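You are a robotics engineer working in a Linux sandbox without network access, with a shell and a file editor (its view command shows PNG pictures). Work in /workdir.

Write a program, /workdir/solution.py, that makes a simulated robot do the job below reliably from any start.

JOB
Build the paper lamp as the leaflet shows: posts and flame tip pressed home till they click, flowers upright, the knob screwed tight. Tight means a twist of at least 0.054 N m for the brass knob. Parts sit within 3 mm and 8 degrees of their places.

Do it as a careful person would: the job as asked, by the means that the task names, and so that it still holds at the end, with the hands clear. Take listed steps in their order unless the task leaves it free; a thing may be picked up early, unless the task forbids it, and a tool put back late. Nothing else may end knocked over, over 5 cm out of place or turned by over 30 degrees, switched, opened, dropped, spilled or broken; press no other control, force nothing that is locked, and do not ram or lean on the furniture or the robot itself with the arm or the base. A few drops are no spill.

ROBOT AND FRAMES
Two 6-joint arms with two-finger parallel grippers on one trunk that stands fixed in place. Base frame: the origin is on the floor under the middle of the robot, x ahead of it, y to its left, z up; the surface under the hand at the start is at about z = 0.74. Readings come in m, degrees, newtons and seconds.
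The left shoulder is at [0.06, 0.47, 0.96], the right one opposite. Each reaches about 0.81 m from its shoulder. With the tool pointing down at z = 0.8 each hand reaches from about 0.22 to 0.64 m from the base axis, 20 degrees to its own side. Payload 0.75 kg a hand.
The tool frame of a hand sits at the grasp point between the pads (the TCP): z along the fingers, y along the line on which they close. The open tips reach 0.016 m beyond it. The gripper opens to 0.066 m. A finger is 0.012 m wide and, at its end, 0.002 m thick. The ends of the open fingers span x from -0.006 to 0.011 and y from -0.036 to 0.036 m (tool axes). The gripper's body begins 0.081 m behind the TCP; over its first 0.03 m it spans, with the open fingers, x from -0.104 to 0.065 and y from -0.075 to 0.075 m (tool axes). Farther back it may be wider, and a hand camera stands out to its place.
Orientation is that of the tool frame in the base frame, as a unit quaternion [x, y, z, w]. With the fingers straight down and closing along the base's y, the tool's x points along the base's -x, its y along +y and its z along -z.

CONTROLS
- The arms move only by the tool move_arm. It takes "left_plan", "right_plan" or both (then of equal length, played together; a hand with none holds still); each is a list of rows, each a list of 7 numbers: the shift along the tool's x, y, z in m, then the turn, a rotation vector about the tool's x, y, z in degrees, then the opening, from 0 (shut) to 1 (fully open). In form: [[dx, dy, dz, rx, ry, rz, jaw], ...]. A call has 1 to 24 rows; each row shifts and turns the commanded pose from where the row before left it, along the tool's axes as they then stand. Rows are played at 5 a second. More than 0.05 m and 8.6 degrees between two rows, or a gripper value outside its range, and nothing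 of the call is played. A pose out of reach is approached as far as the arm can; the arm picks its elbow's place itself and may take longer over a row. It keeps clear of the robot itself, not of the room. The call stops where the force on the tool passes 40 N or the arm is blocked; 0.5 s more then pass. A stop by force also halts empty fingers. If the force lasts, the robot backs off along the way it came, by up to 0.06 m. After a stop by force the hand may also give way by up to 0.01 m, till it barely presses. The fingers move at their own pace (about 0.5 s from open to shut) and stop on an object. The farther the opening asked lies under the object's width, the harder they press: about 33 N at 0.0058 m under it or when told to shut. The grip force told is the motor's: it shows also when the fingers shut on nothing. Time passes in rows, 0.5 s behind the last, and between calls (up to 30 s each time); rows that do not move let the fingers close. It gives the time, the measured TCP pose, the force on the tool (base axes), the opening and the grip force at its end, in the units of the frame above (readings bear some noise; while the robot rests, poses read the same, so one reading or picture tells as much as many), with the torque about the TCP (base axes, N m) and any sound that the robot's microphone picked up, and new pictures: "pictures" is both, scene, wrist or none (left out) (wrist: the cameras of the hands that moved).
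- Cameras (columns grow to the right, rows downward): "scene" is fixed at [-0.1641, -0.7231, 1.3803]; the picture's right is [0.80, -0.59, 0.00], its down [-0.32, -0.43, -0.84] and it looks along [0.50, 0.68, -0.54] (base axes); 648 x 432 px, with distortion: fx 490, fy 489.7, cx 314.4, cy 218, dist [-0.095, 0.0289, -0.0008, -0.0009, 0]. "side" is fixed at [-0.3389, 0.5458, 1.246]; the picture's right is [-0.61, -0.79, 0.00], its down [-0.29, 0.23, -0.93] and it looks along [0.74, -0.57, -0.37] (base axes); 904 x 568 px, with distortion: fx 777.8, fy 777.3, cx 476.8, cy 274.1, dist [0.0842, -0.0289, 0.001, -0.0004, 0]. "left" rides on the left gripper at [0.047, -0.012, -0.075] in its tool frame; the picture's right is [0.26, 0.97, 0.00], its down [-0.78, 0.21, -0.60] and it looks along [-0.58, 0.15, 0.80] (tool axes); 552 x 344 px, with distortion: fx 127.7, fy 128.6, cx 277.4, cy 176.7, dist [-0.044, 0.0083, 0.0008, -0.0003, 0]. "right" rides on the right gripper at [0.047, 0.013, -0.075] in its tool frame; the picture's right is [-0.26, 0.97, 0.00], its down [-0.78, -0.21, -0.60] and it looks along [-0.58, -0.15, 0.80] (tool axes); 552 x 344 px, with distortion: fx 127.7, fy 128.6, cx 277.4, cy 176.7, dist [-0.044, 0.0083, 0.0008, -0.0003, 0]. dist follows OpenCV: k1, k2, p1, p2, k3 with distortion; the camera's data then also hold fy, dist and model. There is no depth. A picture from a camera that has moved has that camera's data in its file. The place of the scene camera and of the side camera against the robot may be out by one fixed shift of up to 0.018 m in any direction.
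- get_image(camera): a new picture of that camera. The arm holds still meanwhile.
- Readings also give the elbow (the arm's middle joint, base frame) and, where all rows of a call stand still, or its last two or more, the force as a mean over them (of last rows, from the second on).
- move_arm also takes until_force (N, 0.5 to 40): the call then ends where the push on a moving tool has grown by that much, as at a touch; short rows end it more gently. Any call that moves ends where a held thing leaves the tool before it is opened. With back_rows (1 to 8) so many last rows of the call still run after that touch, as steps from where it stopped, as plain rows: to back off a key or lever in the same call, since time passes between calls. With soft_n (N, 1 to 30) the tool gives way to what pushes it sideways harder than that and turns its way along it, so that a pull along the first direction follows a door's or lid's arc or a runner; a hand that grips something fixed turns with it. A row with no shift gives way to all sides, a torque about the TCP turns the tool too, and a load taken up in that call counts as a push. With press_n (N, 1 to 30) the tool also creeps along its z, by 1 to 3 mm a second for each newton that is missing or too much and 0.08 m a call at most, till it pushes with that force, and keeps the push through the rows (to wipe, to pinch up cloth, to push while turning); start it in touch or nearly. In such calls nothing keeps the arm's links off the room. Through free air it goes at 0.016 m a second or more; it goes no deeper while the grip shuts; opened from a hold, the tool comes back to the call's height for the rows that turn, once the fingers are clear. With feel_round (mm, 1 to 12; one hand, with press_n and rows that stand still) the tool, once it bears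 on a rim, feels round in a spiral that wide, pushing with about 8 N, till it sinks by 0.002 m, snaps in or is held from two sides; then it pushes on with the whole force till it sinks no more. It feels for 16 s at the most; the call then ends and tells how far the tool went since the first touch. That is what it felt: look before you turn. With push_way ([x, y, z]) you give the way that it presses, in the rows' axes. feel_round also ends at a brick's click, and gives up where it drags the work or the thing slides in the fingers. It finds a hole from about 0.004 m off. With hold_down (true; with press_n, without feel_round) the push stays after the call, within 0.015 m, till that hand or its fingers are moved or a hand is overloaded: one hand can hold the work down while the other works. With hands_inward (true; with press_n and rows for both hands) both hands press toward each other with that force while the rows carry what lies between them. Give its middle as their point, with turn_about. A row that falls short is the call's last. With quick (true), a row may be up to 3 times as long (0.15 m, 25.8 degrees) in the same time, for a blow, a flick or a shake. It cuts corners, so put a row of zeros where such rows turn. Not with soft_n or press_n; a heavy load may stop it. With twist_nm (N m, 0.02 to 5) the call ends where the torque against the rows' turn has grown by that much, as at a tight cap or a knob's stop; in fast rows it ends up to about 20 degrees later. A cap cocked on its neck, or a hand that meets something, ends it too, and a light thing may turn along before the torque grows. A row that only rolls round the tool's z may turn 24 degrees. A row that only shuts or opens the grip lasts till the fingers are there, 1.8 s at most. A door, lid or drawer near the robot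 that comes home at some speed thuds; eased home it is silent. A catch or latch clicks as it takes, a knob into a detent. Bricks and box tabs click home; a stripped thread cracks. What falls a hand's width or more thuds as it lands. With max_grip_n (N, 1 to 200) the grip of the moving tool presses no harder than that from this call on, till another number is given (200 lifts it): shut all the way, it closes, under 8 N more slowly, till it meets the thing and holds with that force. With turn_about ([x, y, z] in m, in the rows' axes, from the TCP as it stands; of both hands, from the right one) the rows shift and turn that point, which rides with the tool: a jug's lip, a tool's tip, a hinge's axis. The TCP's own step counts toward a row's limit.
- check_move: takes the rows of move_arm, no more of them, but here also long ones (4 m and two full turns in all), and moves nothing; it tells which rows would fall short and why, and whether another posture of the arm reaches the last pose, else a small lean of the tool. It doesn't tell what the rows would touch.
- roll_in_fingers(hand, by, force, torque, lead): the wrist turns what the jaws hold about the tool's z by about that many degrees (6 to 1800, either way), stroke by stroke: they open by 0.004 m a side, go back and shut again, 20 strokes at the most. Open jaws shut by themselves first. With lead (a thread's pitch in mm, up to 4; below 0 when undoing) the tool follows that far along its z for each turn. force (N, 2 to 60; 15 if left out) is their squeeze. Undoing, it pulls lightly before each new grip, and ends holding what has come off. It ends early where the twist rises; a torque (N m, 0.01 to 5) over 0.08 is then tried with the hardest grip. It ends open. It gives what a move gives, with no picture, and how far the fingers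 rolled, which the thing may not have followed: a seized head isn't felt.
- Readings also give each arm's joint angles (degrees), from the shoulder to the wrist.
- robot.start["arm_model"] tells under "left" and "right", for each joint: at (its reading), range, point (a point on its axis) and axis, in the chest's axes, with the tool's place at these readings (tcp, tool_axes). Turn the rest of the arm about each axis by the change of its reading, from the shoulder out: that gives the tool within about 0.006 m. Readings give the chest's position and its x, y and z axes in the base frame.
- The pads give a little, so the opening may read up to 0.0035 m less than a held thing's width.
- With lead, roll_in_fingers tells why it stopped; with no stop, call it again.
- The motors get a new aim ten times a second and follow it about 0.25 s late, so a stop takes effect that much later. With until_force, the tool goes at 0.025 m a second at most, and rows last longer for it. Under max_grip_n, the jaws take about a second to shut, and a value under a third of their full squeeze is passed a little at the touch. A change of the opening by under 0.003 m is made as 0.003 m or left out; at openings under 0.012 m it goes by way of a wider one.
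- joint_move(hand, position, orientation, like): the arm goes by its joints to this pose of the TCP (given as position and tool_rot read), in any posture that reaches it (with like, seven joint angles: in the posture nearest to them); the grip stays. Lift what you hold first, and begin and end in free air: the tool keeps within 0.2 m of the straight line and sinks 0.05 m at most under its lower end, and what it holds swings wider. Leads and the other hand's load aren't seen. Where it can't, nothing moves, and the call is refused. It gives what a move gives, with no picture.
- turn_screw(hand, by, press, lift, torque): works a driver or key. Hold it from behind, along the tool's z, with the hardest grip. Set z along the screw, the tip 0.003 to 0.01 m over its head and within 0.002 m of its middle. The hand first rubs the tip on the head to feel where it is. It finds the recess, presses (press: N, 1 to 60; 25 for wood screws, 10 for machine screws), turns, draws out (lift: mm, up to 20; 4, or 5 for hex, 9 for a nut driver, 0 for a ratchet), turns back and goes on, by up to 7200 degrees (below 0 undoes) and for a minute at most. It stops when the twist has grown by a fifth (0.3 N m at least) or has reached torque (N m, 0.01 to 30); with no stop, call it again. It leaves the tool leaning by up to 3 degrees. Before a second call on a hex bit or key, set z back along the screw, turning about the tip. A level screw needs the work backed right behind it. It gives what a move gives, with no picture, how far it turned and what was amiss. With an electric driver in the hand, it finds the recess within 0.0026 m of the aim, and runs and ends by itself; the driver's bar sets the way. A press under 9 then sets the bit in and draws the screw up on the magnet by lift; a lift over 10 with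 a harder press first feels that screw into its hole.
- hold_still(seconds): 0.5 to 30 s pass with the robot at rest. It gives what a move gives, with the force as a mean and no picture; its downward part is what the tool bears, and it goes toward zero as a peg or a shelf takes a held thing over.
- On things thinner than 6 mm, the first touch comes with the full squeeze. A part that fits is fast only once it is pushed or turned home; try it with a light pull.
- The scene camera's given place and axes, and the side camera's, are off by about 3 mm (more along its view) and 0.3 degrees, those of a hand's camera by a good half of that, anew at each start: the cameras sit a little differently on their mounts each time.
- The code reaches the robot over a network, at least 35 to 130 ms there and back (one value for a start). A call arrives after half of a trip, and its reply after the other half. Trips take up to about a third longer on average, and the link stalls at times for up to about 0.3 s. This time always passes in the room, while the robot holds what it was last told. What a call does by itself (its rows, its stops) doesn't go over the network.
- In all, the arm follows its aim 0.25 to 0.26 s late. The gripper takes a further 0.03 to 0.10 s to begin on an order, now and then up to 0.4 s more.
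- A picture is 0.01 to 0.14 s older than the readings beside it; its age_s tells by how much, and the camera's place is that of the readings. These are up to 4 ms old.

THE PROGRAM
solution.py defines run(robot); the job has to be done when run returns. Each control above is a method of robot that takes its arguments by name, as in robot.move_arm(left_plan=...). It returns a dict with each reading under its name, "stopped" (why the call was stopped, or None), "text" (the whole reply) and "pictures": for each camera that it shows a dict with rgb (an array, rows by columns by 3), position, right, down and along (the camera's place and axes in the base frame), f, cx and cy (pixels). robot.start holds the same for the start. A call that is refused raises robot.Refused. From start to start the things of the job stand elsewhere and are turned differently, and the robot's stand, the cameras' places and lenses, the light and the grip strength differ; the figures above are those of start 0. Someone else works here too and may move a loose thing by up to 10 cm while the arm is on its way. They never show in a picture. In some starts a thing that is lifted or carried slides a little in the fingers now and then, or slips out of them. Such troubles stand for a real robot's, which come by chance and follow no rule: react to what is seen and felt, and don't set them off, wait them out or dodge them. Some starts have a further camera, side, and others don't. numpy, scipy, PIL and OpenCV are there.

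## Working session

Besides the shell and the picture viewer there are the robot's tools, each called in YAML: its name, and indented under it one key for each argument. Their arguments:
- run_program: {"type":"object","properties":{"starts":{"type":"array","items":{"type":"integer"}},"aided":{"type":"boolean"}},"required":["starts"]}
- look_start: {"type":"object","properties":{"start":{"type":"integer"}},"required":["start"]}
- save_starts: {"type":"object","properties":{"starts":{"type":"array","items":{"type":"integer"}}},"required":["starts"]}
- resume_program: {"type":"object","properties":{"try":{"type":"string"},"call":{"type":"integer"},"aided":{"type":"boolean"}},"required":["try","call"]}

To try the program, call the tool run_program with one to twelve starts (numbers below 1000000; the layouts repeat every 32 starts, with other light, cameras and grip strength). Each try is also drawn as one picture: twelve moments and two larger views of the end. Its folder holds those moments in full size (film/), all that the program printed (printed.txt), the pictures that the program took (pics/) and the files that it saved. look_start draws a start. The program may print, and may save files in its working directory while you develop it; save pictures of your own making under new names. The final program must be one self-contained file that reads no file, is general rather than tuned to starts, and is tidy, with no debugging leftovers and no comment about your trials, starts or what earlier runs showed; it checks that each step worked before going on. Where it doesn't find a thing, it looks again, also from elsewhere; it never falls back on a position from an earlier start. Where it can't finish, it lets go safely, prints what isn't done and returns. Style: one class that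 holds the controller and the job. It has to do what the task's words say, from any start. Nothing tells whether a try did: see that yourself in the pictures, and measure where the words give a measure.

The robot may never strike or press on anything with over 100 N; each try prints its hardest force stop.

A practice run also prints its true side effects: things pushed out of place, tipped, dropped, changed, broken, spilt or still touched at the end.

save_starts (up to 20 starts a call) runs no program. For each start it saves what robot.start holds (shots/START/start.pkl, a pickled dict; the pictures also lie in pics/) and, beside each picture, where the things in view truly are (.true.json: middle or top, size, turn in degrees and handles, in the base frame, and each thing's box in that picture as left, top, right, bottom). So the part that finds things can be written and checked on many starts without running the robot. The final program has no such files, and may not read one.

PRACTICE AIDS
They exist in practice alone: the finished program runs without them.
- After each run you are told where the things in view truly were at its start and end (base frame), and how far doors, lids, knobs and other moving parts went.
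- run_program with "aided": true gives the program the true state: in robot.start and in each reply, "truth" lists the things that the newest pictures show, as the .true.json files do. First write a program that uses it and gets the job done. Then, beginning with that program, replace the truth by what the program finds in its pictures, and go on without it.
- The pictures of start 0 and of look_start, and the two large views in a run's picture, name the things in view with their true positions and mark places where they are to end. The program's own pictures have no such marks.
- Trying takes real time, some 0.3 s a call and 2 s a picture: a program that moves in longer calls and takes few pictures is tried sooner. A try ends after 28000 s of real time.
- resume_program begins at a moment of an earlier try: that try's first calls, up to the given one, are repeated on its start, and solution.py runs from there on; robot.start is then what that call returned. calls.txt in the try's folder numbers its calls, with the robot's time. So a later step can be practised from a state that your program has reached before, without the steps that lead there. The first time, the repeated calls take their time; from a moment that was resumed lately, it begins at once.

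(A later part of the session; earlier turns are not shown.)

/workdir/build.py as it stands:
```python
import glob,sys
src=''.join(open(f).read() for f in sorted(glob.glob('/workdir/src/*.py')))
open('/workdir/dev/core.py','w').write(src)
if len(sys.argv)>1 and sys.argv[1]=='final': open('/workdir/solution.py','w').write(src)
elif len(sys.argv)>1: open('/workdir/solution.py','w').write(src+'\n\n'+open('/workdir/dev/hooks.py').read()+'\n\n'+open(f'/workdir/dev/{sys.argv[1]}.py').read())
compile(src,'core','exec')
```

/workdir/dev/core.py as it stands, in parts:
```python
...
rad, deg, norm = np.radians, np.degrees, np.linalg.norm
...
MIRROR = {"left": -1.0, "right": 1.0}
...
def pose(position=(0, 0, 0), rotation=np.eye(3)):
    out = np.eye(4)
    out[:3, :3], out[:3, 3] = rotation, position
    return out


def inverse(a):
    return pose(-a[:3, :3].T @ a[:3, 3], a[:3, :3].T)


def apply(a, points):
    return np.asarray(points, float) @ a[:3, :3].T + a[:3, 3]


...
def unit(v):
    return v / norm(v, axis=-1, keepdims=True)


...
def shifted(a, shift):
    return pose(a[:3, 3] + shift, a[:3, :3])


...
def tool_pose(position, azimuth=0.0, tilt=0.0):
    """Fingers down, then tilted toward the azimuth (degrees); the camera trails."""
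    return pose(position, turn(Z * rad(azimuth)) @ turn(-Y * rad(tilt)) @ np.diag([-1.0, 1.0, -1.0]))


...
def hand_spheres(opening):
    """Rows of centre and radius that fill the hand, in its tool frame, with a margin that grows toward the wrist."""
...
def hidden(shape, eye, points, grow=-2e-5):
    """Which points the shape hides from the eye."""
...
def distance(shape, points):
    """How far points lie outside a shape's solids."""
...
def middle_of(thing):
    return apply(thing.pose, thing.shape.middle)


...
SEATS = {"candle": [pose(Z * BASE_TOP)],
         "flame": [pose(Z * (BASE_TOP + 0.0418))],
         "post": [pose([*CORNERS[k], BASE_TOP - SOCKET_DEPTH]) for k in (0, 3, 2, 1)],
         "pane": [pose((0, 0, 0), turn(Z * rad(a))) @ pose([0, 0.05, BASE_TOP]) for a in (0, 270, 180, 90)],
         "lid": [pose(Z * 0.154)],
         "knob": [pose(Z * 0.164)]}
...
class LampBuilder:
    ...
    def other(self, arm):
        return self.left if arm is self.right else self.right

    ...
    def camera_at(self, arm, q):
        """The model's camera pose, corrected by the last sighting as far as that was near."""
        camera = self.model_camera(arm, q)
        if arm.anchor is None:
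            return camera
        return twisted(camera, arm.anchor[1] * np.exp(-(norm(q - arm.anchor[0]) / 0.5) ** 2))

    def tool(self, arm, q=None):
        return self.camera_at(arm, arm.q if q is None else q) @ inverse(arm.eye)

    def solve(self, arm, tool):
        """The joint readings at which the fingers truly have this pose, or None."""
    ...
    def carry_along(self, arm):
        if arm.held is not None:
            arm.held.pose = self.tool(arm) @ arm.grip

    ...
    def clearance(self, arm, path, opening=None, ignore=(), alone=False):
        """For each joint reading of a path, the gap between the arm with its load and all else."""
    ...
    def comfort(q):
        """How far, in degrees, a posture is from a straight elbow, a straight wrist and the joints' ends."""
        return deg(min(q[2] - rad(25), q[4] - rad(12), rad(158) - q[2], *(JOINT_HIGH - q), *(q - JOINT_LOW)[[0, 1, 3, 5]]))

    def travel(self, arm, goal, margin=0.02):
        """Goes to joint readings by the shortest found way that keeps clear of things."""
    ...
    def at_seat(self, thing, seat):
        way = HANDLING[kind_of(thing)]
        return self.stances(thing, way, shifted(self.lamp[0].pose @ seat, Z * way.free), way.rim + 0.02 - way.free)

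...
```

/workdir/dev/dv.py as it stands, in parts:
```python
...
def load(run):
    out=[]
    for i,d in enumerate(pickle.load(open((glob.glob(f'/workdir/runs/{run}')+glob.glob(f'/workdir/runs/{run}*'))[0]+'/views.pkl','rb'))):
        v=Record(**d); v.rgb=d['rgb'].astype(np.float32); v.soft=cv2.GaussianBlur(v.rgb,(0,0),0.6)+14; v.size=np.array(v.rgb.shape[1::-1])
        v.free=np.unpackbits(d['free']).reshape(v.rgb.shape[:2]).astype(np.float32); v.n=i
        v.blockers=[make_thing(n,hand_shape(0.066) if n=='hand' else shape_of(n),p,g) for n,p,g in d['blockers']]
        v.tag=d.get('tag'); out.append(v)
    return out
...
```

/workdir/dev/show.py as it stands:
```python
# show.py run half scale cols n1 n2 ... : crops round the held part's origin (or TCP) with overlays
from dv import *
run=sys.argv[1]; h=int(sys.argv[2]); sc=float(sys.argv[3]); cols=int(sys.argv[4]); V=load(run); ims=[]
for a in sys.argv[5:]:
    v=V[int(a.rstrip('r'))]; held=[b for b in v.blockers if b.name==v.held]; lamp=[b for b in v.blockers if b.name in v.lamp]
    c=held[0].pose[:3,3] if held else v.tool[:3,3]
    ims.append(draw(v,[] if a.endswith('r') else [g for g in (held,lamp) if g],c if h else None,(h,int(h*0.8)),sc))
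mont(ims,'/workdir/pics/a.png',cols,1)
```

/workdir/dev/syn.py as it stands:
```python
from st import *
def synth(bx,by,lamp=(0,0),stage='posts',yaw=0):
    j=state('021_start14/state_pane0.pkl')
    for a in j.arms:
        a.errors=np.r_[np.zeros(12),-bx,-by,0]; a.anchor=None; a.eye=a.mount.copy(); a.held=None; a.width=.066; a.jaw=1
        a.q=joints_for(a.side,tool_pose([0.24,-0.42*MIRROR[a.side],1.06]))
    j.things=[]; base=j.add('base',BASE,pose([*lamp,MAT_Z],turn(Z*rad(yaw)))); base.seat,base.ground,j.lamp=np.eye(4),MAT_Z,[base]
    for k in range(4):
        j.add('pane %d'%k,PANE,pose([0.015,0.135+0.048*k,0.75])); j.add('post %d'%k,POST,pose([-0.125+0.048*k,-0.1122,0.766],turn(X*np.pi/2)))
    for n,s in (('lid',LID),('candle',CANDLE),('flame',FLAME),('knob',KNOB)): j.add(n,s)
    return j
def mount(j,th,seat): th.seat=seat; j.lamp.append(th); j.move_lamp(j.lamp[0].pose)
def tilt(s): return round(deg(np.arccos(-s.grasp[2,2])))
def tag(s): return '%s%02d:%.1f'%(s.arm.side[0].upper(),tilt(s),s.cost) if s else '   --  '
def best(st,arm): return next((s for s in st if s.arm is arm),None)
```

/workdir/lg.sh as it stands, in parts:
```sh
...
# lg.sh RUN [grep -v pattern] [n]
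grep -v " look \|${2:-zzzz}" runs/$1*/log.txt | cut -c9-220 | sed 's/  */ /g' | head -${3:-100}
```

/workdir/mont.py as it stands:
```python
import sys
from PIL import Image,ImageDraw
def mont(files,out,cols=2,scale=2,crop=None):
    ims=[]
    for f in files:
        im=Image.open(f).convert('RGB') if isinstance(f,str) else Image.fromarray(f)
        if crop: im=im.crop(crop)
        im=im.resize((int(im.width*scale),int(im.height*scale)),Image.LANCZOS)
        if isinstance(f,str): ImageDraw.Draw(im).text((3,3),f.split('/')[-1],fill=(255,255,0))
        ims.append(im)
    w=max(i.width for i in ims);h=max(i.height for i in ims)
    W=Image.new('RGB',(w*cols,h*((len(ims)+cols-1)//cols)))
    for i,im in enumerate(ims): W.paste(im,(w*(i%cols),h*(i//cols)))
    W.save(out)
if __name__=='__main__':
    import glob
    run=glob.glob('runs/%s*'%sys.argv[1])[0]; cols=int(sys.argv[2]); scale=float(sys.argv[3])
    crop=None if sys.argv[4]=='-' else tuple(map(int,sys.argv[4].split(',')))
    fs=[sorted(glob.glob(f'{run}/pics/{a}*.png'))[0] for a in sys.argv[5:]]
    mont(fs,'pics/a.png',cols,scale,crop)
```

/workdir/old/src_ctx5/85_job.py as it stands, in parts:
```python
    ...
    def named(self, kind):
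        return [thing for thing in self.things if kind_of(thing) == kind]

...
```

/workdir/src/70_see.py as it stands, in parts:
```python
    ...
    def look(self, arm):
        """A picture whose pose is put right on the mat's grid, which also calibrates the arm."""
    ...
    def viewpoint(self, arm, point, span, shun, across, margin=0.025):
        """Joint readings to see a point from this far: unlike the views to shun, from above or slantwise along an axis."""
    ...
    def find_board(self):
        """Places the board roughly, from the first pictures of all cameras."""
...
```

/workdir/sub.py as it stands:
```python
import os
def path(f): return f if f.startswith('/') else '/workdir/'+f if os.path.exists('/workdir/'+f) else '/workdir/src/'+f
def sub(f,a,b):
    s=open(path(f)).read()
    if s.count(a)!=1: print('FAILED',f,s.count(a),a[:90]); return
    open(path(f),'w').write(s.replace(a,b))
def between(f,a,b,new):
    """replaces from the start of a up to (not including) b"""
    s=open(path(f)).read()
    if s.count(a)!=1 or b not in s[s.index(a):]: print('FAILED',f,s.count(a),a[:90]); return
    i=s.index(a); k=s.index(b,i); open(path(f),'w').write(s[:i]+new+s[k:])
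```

```bash
cd /workdir && cat > /tmp/p.py <<'EOF'
from sub import *
between('70_see.py','    def viewpoint(self','    def find_board(self','''    def viewpoints(self, arm, point, span, shun, across):
        """Joint readings to see a point from about this far: unlike the views to shun, from above or along an axis."""
        found = []
        for azimuth, tilt, farther in itertools.product(range(-120, 121, 20), range(-20, 76, 15), (1.0, 1.25, 1.6, 2.0)):
            axes, sight = tool_pose(point, azimuth, tilt), unit(np.array([-0.26, -0.06 * MIRROR[arm.side], 1.0]))
            way = axes[:3, :3] @ sight
            if across is None and tilt > 60 or across is not None and abs(way @ across) < 0.45:
                continue
            q = self.solve(arm, shifted(axes, -axes[:3, :3] @ (arm.eye[:3, 3] + farther * span * sight)))
            if q is not None and self.comfort(q) > 3:
                alike = sum(max(0.0, 1 - norm(way - unit(point - view.pose[:3, 3])) / 0.6) for view in shun)
                apt = way[2] if across is None else 0.7 * way[2] - abs(way @ across)
                found.append((2 * (apt + alike + farther) + 0.15 * norm(q - arm.q) - 0.01 * min(self.comfort(q), 25), q))
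        tall = [thing for thing in self.things if thing.pose is not None and thing is not arm.held
                and distance(thing.shape, apply(inverse(thing.pose), point)) > 0.004]
        for _, q in sorted(found, key=lambda each: each[0]):
            eye = self.camera_at(arm, q)[:3, 3]
            if self.clearance(arm, [q])[0] > 0.025 and not any(
                    hidden(t.shape, apply(inverse(t.pose), eye), apply(inverse(t.pose), [point]), 0.003)[0] for t in tall):
                yield q

    def inspect(self, arm, point, span, shun=(), across=None):
        """A view of a point from about this far, or None where the arm cannot get one."""
        for q in itertools.islice(self.viewpoints(arm, np.asarray(point, float), span, shun, across), 1):
            self.travel(arm, q)
            return self.look(arm)
        return None

''')
EOF
PYTHONPATH=/workdir python3 /tmp/p.py && python3 build.py full && cd dev && cat > t_watch.py <<'EOF'
from syn import *
import time
for (bx,by,lamp) in [(.42,0,(0,0)),(.42,.05,(0,0)),(.42,-.1,(0,0)),(.47,.05,(0,0)),(.47,-.05,(0,0)),(.47,-.15,(0,0)),(.47,0,(0,0)),(.57,-.1,(-.086,-.033)),(.57,-.1,(-.086,.033)),(.57,.05,(-.086,-.033)),(.52,-.05,(-.086,0.033)),(.52,.05,(-.045,0))]:
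    j=synth(bx,by,lamp)
    mount(j,j.named('candle')[0],SEATS['candle'][0]); mount(j,j.named('flame')[0],SEATS['flame'][0])
    for p,s in zip(j.named('post'),SEATS['post']): mount(j,p,s)
    out=[]
    for p,s in zip(j.named('pane'),SEATS['pane']):
        sts=j.at_seat(p,s)
        for st in filter(None,[best(sts,j.left),best(sts,j.right)]):
            if st.cost>sts[0].cost+0.8: continue
            a=st.arm; w=j.other(a); q0=a.q; rest=p.pose
            a.q=st.path[0]; a.held=p; a.grip=inverse(st.grasp); a.width=.003; j.carry_along(a)
            place=j.lamp[0].pose@s; pt=apply(place,Z*0.142); t=time.time()
            q=next(j.viewpoints(w,pt,0.12,(),place[:3,1]),None)
            if q is None: out.append(tag(st)+' NONE')
            else:
                e=j.camera_at(w,q)[:3,3]; m=middle_of(p)
                out.append(tag(st)+' d%.2f a%.2f m%.2f'%(norm(pt-e),abs(unit(pt-e)@place[:3,1]),abs(unit(m-e)@place[:3,1])))
            a.q=q0; a.held=None; a.width=.066; p.pose=rest
        out.append('|'); mount(j,p,s)
    print(bx+lamp[0],by+lamp[1],*out,round(time.time()-t,2),flush=True)
EOF
python3 t_watch.py
```

```text
0.42 0 L22:0.2 d0.19 a0.93 m0.99 | L45:0.7 d0.15 a0.94 m0.99 R45:0.7 d0.15 a0.94 m0.99 | R22:0.2 d0.19 a0.93 m0.99 | L22:0.2 d0.15 a0.99 m0.92 R22:0.2 d0.15 a0.99 m0.92 | 0.08
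0.42 0.05 L22:0.2 d0.19 a0.93 m0.99 | L33:0.4 d0.19 a0.78 m0.94 R60:1.2 d0.15 a0.94 m0.99 | L33:0.6 d0.15 a0.93 m0.98 R33:0.6 d0.15 a0.93 m0.98 | L22:0.2 d0.15 a0.99 m0.92 R33:0.3 d0.15 a0.99 m0.92 | 0.08
0.42 -0.1 R22:0.2 d0.15 a0.99 m0.92 | R22:0.2 d0.19 a0.90 m0.96 | R22:0.2 d0.19 a0.93 m0.99 | L45:0.7 d0.15 a0.94 m0.99 R22:0.2 d0.15 a0.95 m0.89 | 0.05
0.47 0.05 L22:0.2 d0.19 a0.91 m0.97 | L45:0.7 d0.15 a0.94 m0.99 | L45:0.7 d0.15 a0.93 m0.98 R45:0.7 d0.15 a0.93 m0.98 | L22:0.2 d0.15 a0.99 m0.92 R45:0.7 d0.15 a0.94 m0.99 | 0.06
0.47 -0.05 L45:0.7 d0.15 a0.93 m0.98 R45:0.7 d0.15 a0.93 m0.98 | R45:0.7 d0.15 a0.94 m0.99 | R22:0.2 d0.19 a0.91 m0.97 | L45:0.7 d0.15 a0.94 m0.99 R22:0.2 d0.15 a0.99 m0.92 | 0.06
0.47 -0.15 R22:0.2 d0.15 a0.97 m0.90 | R22:0.4 d0.19 a0.90 m0.96 | R22:0.2 d0.19 a0.91 m0.97 | R22:0.2 d0.15 a0.95 m0.89 | 0.04
0.47 0 L33:0.4 d0.15 a0.93 m0.98 | L60:1.2 d0.15 a0.81 m0.99 R60:1.2 d0.15 a0.94 m0.99 | R33:0.4 d0.15 a0.93 m0.98 | L33:0.4 d0.15 a0.99 m0.92 R33:0.4 d0.15 a0.99 m0.92 | 0.07
0.484 -0.133 R22:0.2 d0.15 a0.97 m0.90 | R33:0.4 d0.19 a0.90 m0.96 | R22:0.2 d0.19 a0.91 m0.97 | R22:0.2 d0.15 a0.95 m0.89 | 0.04
0.484 -0.067 L60:1.2 d0.15 a0.93 m0.98 R45:0.7 d0.15 a0.93 m0.98 | R45:0.8 d0.19 a0.78 m0.94 | R22:0.2 d0.19 a0.91 m0.97 | L45:0.7 d0.15 a0.94 m0.99 R22:0.2 d0.15 a0.99 m0.92 | 0.05
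0.484 0.017 L33:0.4 d0.15 a0.93 m0.98 | L60:1.2 d0.15 a0.94 m0.99 R60:1.4 d0.15 a0.94 m0.99 | L60:1.3 d0.15 a0.93 m0.98 R33:0.7 d0.15 a0.93 m0.98 | L33:0.4 d0.15 a0.99 m0.92 R33:0.4 d0.15 a0.99 m0.92 | 0.07
0.43400000000000005 -0.017 L33:0.4 d0.15 a0.93 m0.98 R60:1.2 d0.15 a0.93 m0.98 | L45:0.8 d0.15 a0.94 m0.99 R45:0.7 d0.15 a0.94 m0.99 | R22:0.2 d0.19 a0.93 m0.99 | L22:0.2 d0.15 a0.99 m0.92 R22:0.2 d0.15 a0.99 m0.92 | 0.07
0.47500000000000003 0.05 L22:0.2 d0.19 a0.91 m0.97 | L45:0.8 d0.15 a0.94 m0.99 | L45:0.8 d0.15 a0.93 m0.98 R45:0.8 d0.15 a0.93 m0.98 | L22:0.2 d0.15 a0.99 m0.92 R45:0.7 d0.15 a0.94 m0.99 | 0.06
```

```bash
cd /workdir && cat > rng.sh <<'EOF'
#!/bin/bash
# rng.sh RUN FROM TO [grep -v pattern]
awk -v a=$2 -v b=$3 '{ if (match($0,/#[0-9]+/)) { n=substr($0,RSTART+1,RLENGTH-1)+0; if (n>=a && n<=b) print } }' runs/$1*/log.txt | grep -v "${4:-zzzz}" | cut -c9-190 | sed 's/  */ /g'
EOF
chmod +x rng.sh; ./rng.sh 030_start19 335 400 | head -70
```

```text
#337] lower [ 0.94 -0.56 1.37] [-9.3, -5.0, 8.1]
#338] look 62 right UNSURE [-0.07 0.11 -0.23 -0.10 -0.01 0.08]
#338] lamp 0.59 82 [ 1.44 -0.92 747.79] -1.15 [ 0.13 0.08 0.35 0.60 0.64 0.44]
#338] grip 0.84 0.84 [-0.80 0.12 -0.02]
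#340] lower [ 3.36 1.60 9.60] [-9.1, -4.0, 13.6]
#342] slide [ 1.14 2.17 18.76] [-5.5, -4.9, 13.0]
#344] slide [ 1.20 2.55 18.67] [2.6, 2.9, 10.9]
#346] slide [ 1.29 3.67 18.20] [-6.0, -0.9, 17.4]
#348] slide [ 1.62 4.71 18.12] [1.5, 2.2, 15.9]
#349] look 63 right UNSURE [ 0.26 -0.06 0.08 -0.16 -0.07 0.09]
#349] lamp 0.6 74 [ 1.97 -0.66 748.17] -1.11 [ 0.08 0.07 0.23 0.57 0.56 0.26]
#349] grip 0.6 0.78 [-0.08 0.37 0.03]
#352] lower [ 0.84 0.07 0.88] [-9.7, -4.0, 8.8]
#353] look 64 right UNSURE [-0.16 0.17 -0.20 -0.05 -0.04 0.11]
#353] lamp 0.67 88 [ 1.28 -0.90 747.96] -0.97 [ 0.14 0.07 0.32 0.58 0.72 0.31]
#353] grip 0.62 0.75 [-0.08 0.27 -0.03]
#355] lower [ 2.81 3.06 8.33] [-9.3, -4.1, 12.5]
#356] slide [ 2.92 5.46 17.29] [-9.6, -5.6, 14.0]
#357] slide [ 3.53 5.44 17.35] [3.7, 1.5, 10.7]
#358] slide [ 3.61 5.87 17.29] [-1.1, 0.4, 13.9]
#359] slide [ 3.79 6.66 17.23] [-3.7, -1.1, 15.8]
#360] look 65 right UNSURE [ 0.36 0.00 -0.07 -0.12 -0.06 0.09]
#360] lamp 0.55 66 [ 1.76 -1.08 748.03] -1.7 [ 0.14 0.07 0.37 0.58 0.71 0.38]
#360] grip 0.56 0.72 [-0.14 0.42 0.08]
#363] lower [ 0.52 -0.12 0.24] [-9.0, -4.8, 8.0]
#364] look 66 right UNSURE [ 0.20 -0.01 -0.26 -0.11 -0.12 0.09]
#364] lamp 0.5 68 [ 1.54 -0.71 748.03] -1.59 [ 0.12 0.07 0.31 0.63 0.68 0.51]
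#364] grip 0.53 0.78 SLID [-13.31 1.06 -0.28]
#366] lower [ 7.77 -5.31 20.73] [-16.5, -14.3, 26.9]
#368] slide [ 5.91 -5.08 30.92] [-17.8, -15.5, 28.4]
#370] slide [ 6.39 -5.18 30.71] [-5.8, -9.0, 26.1]
#372] slide [ 6.84 -5.11 30.12] [-1.6, -7.0, 25.7]
#374] slide [ 7.33 -4.84 29.85] [-5.9, -9.6, 28.7]
#375] look 67 right UNSURE [ 0.13 0.05 -0.28 -0.16 -0.16 0.09]
#375] lamp 0.54 25 [ 1.14 -0.09 747.85] -1.6 [ 0.25 0.23 0.65 0.93 0.98 1.00]
#375] grip 0.78 0.78 [-0.35 -0.42 -0.06]
#378] lower [ 9.42 -5.46 13.13] [-11.3, -9.7, 18.8]
#379] look 68 right UNSURE [ 0.05 -0.23 -0.06 -0.10 -0.14 0.13]
#379] lamp 0.62 32 [ 0.68 0.15 748.04] -1.6 [ 0.19 0.17 0.46 0.91 0.98 1.00]
#379] grip 0.76 0.76 [-0.43 -0.47 0.02]
#381] !! move_arm stopped in row 9 (right hand): the force on the tool passed its limit at 40 N (the readings are from after the stop); the commanded pose is now the measured one 
#381] TROUBLE the right arm stopped: stopped in row 9 (right hand): the force on the tool passed its limit at 40 N (the readings are from after the stop); the commanded pose is no
#392] look 69 right UNSURE [ 0.13 -0.27 0.05 -0.14 -0.08 0.07]
#396] look 70 left sure [-0.58 0.36 -0.65 0.11 0.13 0.04]
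#396] swing 0.95 420 [-2.08 -0.52 2.62]
#396] grip 0.92 0.92 [ 0.21 -0.45 -0.45]
#400] look 71 left sure [-0.63 -0.11 -0.44 -0.16 0.06 0.06]
#400] take post 3 0.98 533 [ 1.02 0.60 -0.17]
```

```bash
cd /workdir && ./rng.sh 030_start19 305 337 | head -40; cd dev; python3 show.py 030_start19 0 1.3 2 60 62 66 67
```

```text
#307] lower [-0.41 1.54 3.60] [-10.5, -4.1, 8.2]
#308] look 58 right UNSURE [ 0.37 -0.05 -0.15 -0.06 -0.07 0.10]
#308] lamp 0.65 125 [ 1.70 -1.08 748.60] -0.11 [ 0.09 0.09 0.17 0.47 0.73 0.31]
#308] grip 0.7 0.89 [-0.73 -0.17 0.03]
#310] lower [ 1.17 4.29 10.82] [-9.3, -3.6, 12.3]
#312] slide [ 0.10 4.84 19.68] [-9.4, -3.8, 12.7]
#314] slide [ 0.12 5.32 19.52] [0.7, 0.3, 13.3]
#316] slide [-0.05 5.92 19.27] [2.9, 3.1, 14.2]
#318] slide [ 0.22 6.48 19.19] [1.9, 1.5, 14.5]
#319] look 59 right UNSURE [ 0.17 0.09 -0.10 -0.10 -0.02 0.07]
#319] lamp 0.62 108 [ 2.09 -1.40 748.44] -0.13 [ 0.10 0.09 0.15 0.50 0.61 0.26]
#319] grip 0.66 0.8 [-0.31 -0.04 0.07]
#322] lower [ 0.39 0.32 2.58] [-8.9, -3.6, 8.6]
#323] look 60 right UNSURE [ 0.26 0.00 -0.11 -0.10 -0.09 0.09]
#323] lamp 0.65 123 [ 1.96 -1.14 748.67] -0.035 [ 0.09 0.10 0.19 0.48 0.74 0.33]
#323] grip 0.66 0.84 [-0.40 -0.33 -0.02]
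#325] lower [ 1.60 4.61 9.30] [-9.7, -4.5, 12.1]
#327] slide [-0.47 5.57 18.08] [-8.5, -3.4, 11.9]
#329] slide [-0.85 6.32 17.37] [3.4, 3.7, 11.0]
#331] slide [-1.11 7.64 16.89] [1.0, 3.8, 11.5]
#333] slide [-1.44 9.09 16.20] [-0.4, 3.6, 13.1]
#334] look 61 right UNSURE [ 0.24 -0.35 0.08 -0.10 -0.07 0.09]
#334] lamp 0.62 116 [ 2.16 -1.53 748.36] -0.083 [ 0.09 0.09 0.13 0.40 0.65 0.24]
#334] grip 0.43 0.81 SLID [-21.15 -1.95 3.10]
#337] lower [ 0.94 -0.56 1.37] [-9.3, -5.0, 8.1]
```

View /workdir/pics/a.png

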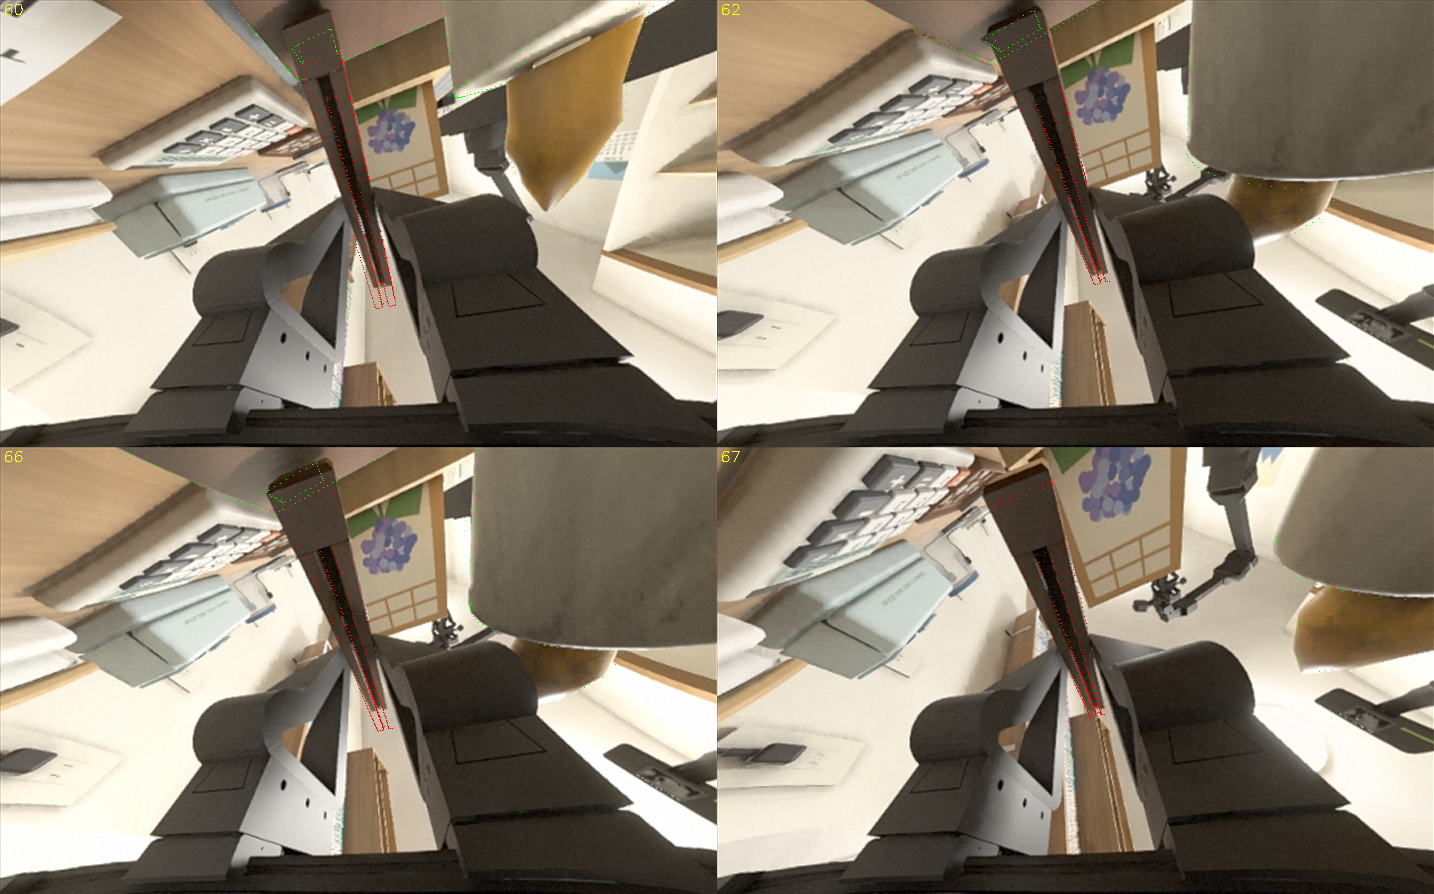

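```bash
cd /workdir && grep -n "route\|SAVED" runs/030_start19/log.txt | cut -c1-120 | sed -n 1,16p; ./rng.sh 030_start19 215 305 " lamp " | head -60
```

```text
19:[  56.0 #38]    route candle 0.5 right right 30.0 30.0
42:[  89.7 #69] SAVED 02 69
57:[ 133.9 #102]    route flame 1.25 left left 50.0 50.0
103:[ 209.1 #166] SAVED 03 166
108:[ 220.4 #174]    route post 2 0.59 right right 55.0 55.0
130:[ 253.8 #203] SAVED 04 203
131:[ 253.8 #203]    route post 3 0.96 right right 45.0 45.0
315:[ 523.9 #455] SAVED 05 455
316:[ 523.9 #455]    route post 4 1.0 right right 45.0 45.0
340:[ 563.5 #488] SAVED 06 488
341:[ 563.5 #488]    route post 1 0.82 right right 55.0 55.0
363:[ 599.6 #519] SAVED 07 519
364:[ 599.6 #519]    route pane 1 0.87 right right 33.0 33.0
424:[ 661.9 #579] SAVED 08 579
425:[ 661.9 #579]    route pane 2 1.28 left right 60.0 22.0
481:[ 748.6 #651] SAVED 09 651
#219] look 45 right sure [-0.01 -0.23 -0.48 -0.12 -0.01 0.11]
#219] grip 0.78 0.78 [ 0.02 -0.40 0.01]
#221] lower [ 1.39 0.42 0.11] [5.6, 1.3, 4.8]
#222] look 46 right sure [ 0.06 0.02 -0.14 -0.06 0.08 0.10]
#222] grip 0.82 0.82 [-0.22 -0.29 -0.02]
#224] lower [ 0.74 3.93 7.66] [-1.2, -0.6, 10.1]
#225] slide [ 0.66 5.57 17.46] [-10.2, -5.8, 7.8]
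#226] slide [ 1.25 6.67 16.80] [5.6, 4.4, 11.8]
#227] slide [ 1.94 8.41 16.45] [4.6, 4.2, 11.4]
#228] slide [ 1.73 8.22 16.46] [7.6, 7.3, 11.6]
#229] look 47 right sure [ 0.03 0.02 -0.19 -0.08 0.13 0.05]
#229] grip 0.67 0.89 SLID [-3.82 0.64 5.36]
#232] lower [-0.28 2.44 5.20] [1.0, 0.1, 7.3]
#233] look 48 right sure [ 0.02 -0.43 -0.06 -0.11 0.06 0.08]
#233] grip 0.84 0.84 [-0.27 -0.76 0.10]
#235] lower [ 0.78 6.32 12.48] [-1.6, -1.3, 13.8]
#237] slide [ 1.35 6.92 21.64] [-8.9, -6.2, 11.3]
#239] slide [ 1.74 7.37 21.68] [-2.3, -0.3, 14.0]
#241] slide [ 1.78 7.64 21.64] [-3.0, -0.7, 14.7]
#243] slide [ 2.06 7.68 21.58] [-1.2, 0.7, 15.4]
#244] look 49 right sure [-0.01 0.05 0.14 -0.11 -0.01 0.10]
#244] grip 0.79 0.79 [-0.33 0.95 -0.02]
#247] lower [-1.08 1.52 3.98] [0.5, -0.9, 7.4]
#248] look 50 right sure [ 0.08 -0.04 -0.15 -0.07 0.04 0.11]
#248] grip 0.8 0.8 [-0.85 0.03 -0.06]
#250] lower [-0.27 5.27 11.21] [-6.8, -5.0, 13.3]
#252] slide [ 1.04 8.95 20.28] [-8.2, -5.4, 11.9]
#254] slide [ 1.01 10.08 20.12] [0.9, 2.2, 13.0]
#256] slide [ 0.50 10.86 19.90] [-3.7, 0.0, 14.5]
#258] slide [ 0.80 11.73 19.84] [-3.2, 0.6, 14.1]
#259] look 51 right sure [ 0.08 -0.11 -0.05 -0.13 0.02 0.11]
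#259] grip 0.64 0.83 [-0.27 0.25 -0.01]
#262] lower [ 1.11 1.55 2.62] [2.5, -0.4, 7.1]
#263] look 52 right sure [ 0.14 -0.29 -0.18 -0.11 0.02 0.12]
#263] grip 0.59 0.87 SLID [-16.04 -0.53 3.99]
#265] lower [-0.11 7.37 12.97] [-10.2, -5.1, 13.1]
#267] slide [ 0.35 8.75 22.26] [-8.9, -3.4, 13.7]
#269] slide [-0.89 10.25 22.19] [3.6, 3.3, 11.9]
#271] slide [-1.06 10.37 22.12] [1.7, 1.8, 15.0]
#273] slide [-0.96 10.57 22.06] [-2.5, 0.7, 15.9]
#274] look 53 right sure [-0.15 -0.16 0.02 -0.14 -0.07 0.19]
#274] grip 0.68 0.82 [-0.33 0.81 -0.10]
#277] lower [-0.87 3.73 4.03] [-6.7, -4.2, 7.2]
#278] look 54 right sure [ 0.10 -0.21 0.02 -0.07 0.06 0.14]
#278] grip 0.68 0.86 [-0.07 0.11 0.04]
#280] lower [-0.04 7.55 11.52] [-9.5, -4.3, 14.0]
#282] slide [-1.00 9.36 20.72] [-9.5, -3.7, 12.9]
#284] slide [-1.44 10.44 20.12] [-3.9, 0.5, 14.2]
#286] slide [-1.83 11.60 19.84] [-3.9, 1.9, 13.9]
#288] slide [-1.62 12.26 19.47] [-2.5, 2.8, 15.0]
#289] look 55 right sure [-0.07 -0.14 -0.06 -0.12 -0.04 0.09]
#289] grip 0.55 0.86 SLID [-19.23 -1.10 2.79]
#292] lower [-0.30 1.75 3.92] [-8.0, -4.3, 7.9]
#293] look 56 right UNSURE [ 0.39 0.01 -0.04 -0.08 -0.06 0.08]
#293] grip 0.91 0.91 [ 0.12 -0.48 0.05]
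#295] lower [ 0.26 4.94 11.62] [-9.5, -3.2, 13.6]
#297] slide [ 0.51 4.96 20.97] [-8.0, -3.9, 14.1]
#299] slide [ 0.40 5.19 20.83] [-2.9, -0.9, 16.6]
#301] slide [ 0.40 5.37 20.67] [-3.7, -2.0, 15.9]
#303] slide [ 1.24 6.05 20.51] [0.5, 2.0, 15.3]
```

```bash
cd /workdir/dev && cat > t_col.py <<'EOF'
from dv import *
run=sys.argv[1]; V=load(run)
for n in map(int,sys.argv[2:]):
    v=V[n]; T=inverse(v.tool); balls=hand_spheres(round(v.opening,3)); W=apply(v.tool,balls[:,:3]); out=[]
    for b in v.blockers:
        if b.name in v.lamp or b.name=='board':
            d=distance(b.shape,apply(inverse(b.pose),W))-balls[:,3]; k=d.argmin()
            if d[k]<0.02: out.append('%s %.1f at %s'%(b.name,1e3*d[k],np.round(1e3*balls[k]).astype(int)))
    fl=[b for b in v.blockers if b.name=='flame'][0]
    print(n,'tilt %.0f az %.0f'%(deg(np.arccos(-v.tool[2,2])),deg(np.arctan2(v.tool[1,2],v.tool[0,2]))),'tip',np.round(1e3*apply(T@fl.pose,Z*.035)),out)
EOF
python3 t_col.py 030_start19 45 46 47 48 49 51 53 55; python3 show.py 030_start19 0 1.3 2 46 47 49 51; grep -n "look" ../runs/030_start16/log.txt | awk '$0~/#(18[0-9]|19[0-9]|2[0-4][0-9])\]/' | cut -c1-50
```

```text
45 tilt 45 az 90 tip [ 47.00  51.00 -15.00] []
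46 tilt 41 az 95 tip [ 47.00  55.00 -23.00] []
47 tilt 42 az 94 tip [ 52.00  56.00 -30.00] []
48 tilt 47 az 95 tip [ 40.00  54.00 -25.00] []
49 tilt 48 az 94 tip [ 44.00  57.00 -31.00] []
51 tilt 49 az 94 tip [ 44.00  57.00 -36.00] []
53 tilt 62 az 93 tip [ 33.00  56.00 -43.00] []
55 tilt 62 az 94 tip [ 30.00  56.00 -46.00] []
116:[ 237.5 #184]    look 38 right sure [ 0.75  0.
119:[ 242.0 #189]    look 39 right sure [-0.62  0.
121:[ 252.1 #194]    look 40 right sure [ 0.14  0.
125:[ 254.5 #197]    look 41 right sure [ 0.22  0.
133:[ 264.7 #206]    look 42 right sure [-0.08 -0.
137:[ 268.0 #210]    look 43 right sure [ 0.22  0.
142:[ 272.1 #214]    look 44 right sure [ 0.22  0.
146:[ 275.3 #218]    look 45 right sure [-0.11 -0.
154:[ 283.1 #225]    look 46 right sure [ 0.04 -0.
158:[ 286.6 #229]    look 47 right sure [ 0.13  0.
166:[ 294.4 #236]    look 48 right sure [-0.07 -0.
170:[ 298.0 #240]    look 49 right sure [ 0.15  0.
178:[ 305.8 #247]    look 50 right sure [-0.06 -0.
```

View /workdir/pics/a.png

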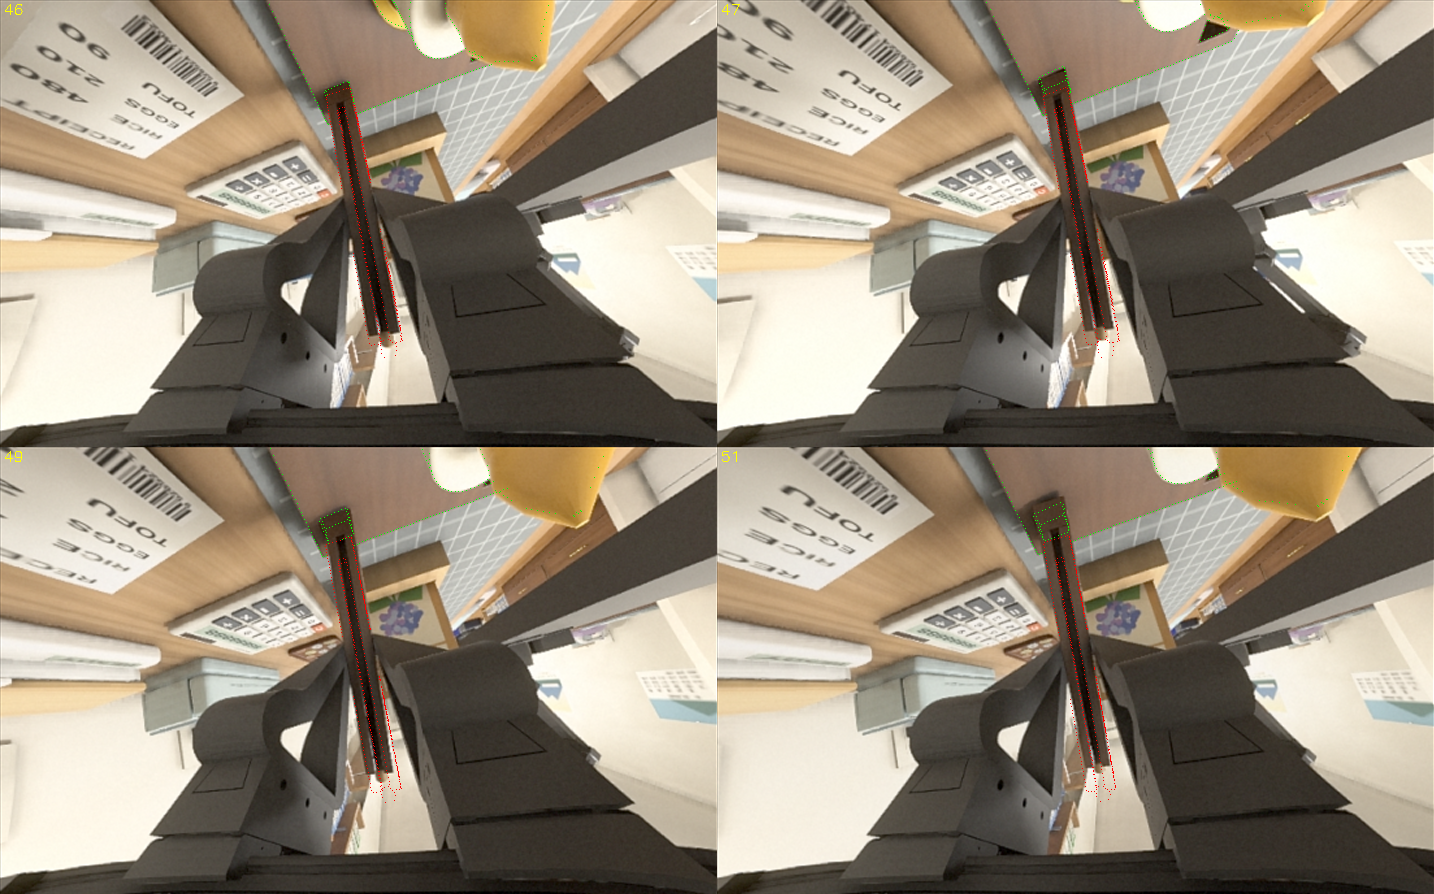

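```bash
cd /workdir && grep -n "left the\|slipped\|leaves" runs/0[23]*_start*/log.txt | cut -c1-200 | head -20; grep -B8 -A14 "left the" runs/030_start7/log.txt | cut -c9-150 | sed 's/  */ /g' | head -60; cat runs/030_start7/printed.txt | head
```

```text
runs/029_start4/log.txt:382:[ 699.2 #574]    !! move_arm stopped in row 3 (right hand): the held thing left the tool; the commanded pose is now the measured one ['stopped in row 3 (right hand): the he
runs/029_start4/log.txt:383:[ 701.0 #574]    TROUBLE the right arm stopped: stopped in row 3 (right hand): the held thing left the tool; the commanded pose is now the measured one
runs/030_start7/log.txt:465:[ 708.1 #588]    !! move_arm stopped in row 3 (right hand): the held thing left the tool; the commanded pose is now the measured one ['stopped in row 3 (right hand): the he
runs/030_start7/log.txt:466:[ 710.0 #588]    TROUBLE the right arm stopped: stopped in row 3 (right hand): the held thing left the tool; the commanded pose is now the measured one
runs/030_start7/log.txt:474:[ 726.8 #605]    !! move_arm stopped in row 3 (right hand): the held thing left the tool; the commanded pose is now the measured one ['stopped in row 3 (right hand): the he
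runs/030_start7/log.txt:475:[ 728.6 #605]    TROUBLE the right arm stopped: stopped in row 3 (right hand): the held thing left the tool; the commanded pose is now the measured one
#571] SAVED 11 571
#576] look 132 right sure [-0.45 -0.21 -0.13 -0.03 -0.07 0.06]
#581] look 133 right sure [-0.01 -0.46 -0.47 -0.12 0.04 -0.06]
#581] confirm lid 0.85 0.76 [-0.10 0.23 -0.14]
#581] route lid 1.57 right right 30.0 30.0
#584] look 134 right sure [ 0.29 0.20 -0.50 -0.08 0.03 -0.02]
#584] take lid 0.93 533 [-0.03 0.27 -0.39]
#587] gripped 0.0151 32.5 [ 1.25 0.51 0.50]
#588] !! move_arm stopped in row 3 (right hand): the held thing left the tool; the commanded pose is now the measured one ['stopped in row 
#588] TROUBLE the right arm stopped: stopped in row 3 (right hand): the held thing left the tool; the commanded pose is now the measured on
#594] look 135 right sure [ 0.27 -0.46 0.23 -0.19 0.02 0.04]
#597] look 136 right sure [-0.25 -0.53 -0.54 -0.03 -0.03 -0.11]
#597] confirm lid 0.86 0.78 [ -0.62 -4.30 -29.08]
#597] route lid 1.61 right right 30.0 30.0
#601] look 137 right sure [ 0.28 -0.15 -0.45 0.02 0.05 -0.01]
#601] take lid 0.91 520 [ 0.10 0.51 -0.18]
#604] gripped 0.0151 33.7 [ 0.97 -0.65 0.48]
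#605] !! move_arm stopped in row 3 (right hand): the held thing left the tool; the commanded pose is now the measured one ['stopped in row 
#605] TROUBLE the right arm stopped: stopped in row 3 (right hand): the held thing left the tool; the commanded pose is now the measured on
#611] look 138 right sure [-0.03 -0.27 -0.22 -0.16 0.04 -0.10]
#614] look 139 right sure [-0.07 -0.59 -0.39 -0.02 0.02 -0.04]
#614] confirm lid 0.85 0.76 [ 0.97 -1.84 -28.75]
#614] route lid 1.65 right right 15.0 15.0
#618] look 140 right sure [ 0.31 -0.20 -0.43 -0.07 0.02 0.02]
#618] take lid 0.89 495 [ 0.10 0.34 -0.10]
#621] gripped 0.0151 32.8 [ 1.10 -0.05 0.76]
#623] look 141 right sure [ 0.11 -0.63 -0.40 -0.08 0.04 -0.02]
#623] grip 0.81 0.81 [ 0.72 -0.16 0.52]
#626] look 142 right sure [-0.17 0.14 -1.32 -0.24 0.20 0.14]
#626] lamp 0.85 1306 [ 1.26 -0.01 747.70] 0.87 [ 0.14 0.08 0.74 0.44 0.70 0.18]
#626] grip 0.74 0.85 [ 0.68 -0.03 -0.07]
#628] lower [-2.12 0.79 0.91] [17.3, 15.1, 0.5]
#629] look 143 right sure [-0.02 -0.36 -0.23 -0.12 0.01 0.01]
Trouble: the right arm stopped: stopped in row 3 (right hand): the held thing left the tool; the commanded pose is now the measured one.
Trouble: the right arm stopped: stopped in row 3 (right hand): the held thing left the tool; the commanded pose is now the measured one.
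The knob is tight, with about 0.17 N m.
```

```bash
cd /workdir && for f in runs/0*/log.txt; do grep -A6 "route lid" $f | grep "route lid\|gripped\|left the" | cut -c14-90 | sed 's/  */ /g' | tr '\n' ' ' | sed "s|^|$(dirname $f | cut -c6-) |" | cut -c1-330; echo; done | grep . ; cd dev; python3 show.py 030_start7 110 2.5 3 137 141 142
```

```text
024_start14  route lid 0.34 right 14.999999999999996  gripped 0.0151 25.2 [-0.56 0.18 -0.76] 
029_start1  route lid 0.78 right right 15.0 15.0  gripped 0.0151 33.3 [ 0.29 -1.35 0.92] 
029_start4  route lid 0.34 right right 15.0 15.0  gripped 0.0151 24.2 [-0.11 -0.16 0.14]  !! move_arm stopped in row 3 (right hand): the held thing left the tool;   TROUBLE the right arm stopped: stopped in row 3 (right hand): the held th  route lid 0.34 right right 15.0 15.0  gripped 0.0151 24.1 [-0.38 0.43 -0.25] 
030_start17  route lid 0.76 right right 15.0 15.0  gripped 0.0154 23.1 [-0.88 -0.30 -0.10] 
030_start19  route lid 0.42 right right 15.0 15.0  gripped 0.0152 26.2 [ 0.23 0.17 -0.37] 
030_start3  route lid 0.76 right right 15.0 15.0  gripped 0.0152 33.3 [ 1.21 -0.04 0.84] 
030_start7  route lid 1.57 right right 30.0 30.0  gripped 0.0151 32.5 [ 1.25 0.51 0.50]  !! move_arm stopped in row 3 (right hand): the held thing left the tool;   TROUBLE the right arm stopped: stopped in row 3 (right hand): the held th  route lid 1.61 right right 30.0 30.0  gripped 0.0151 33.7 [ 0.97 -0.65 0.48]  !! move_arm s
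```

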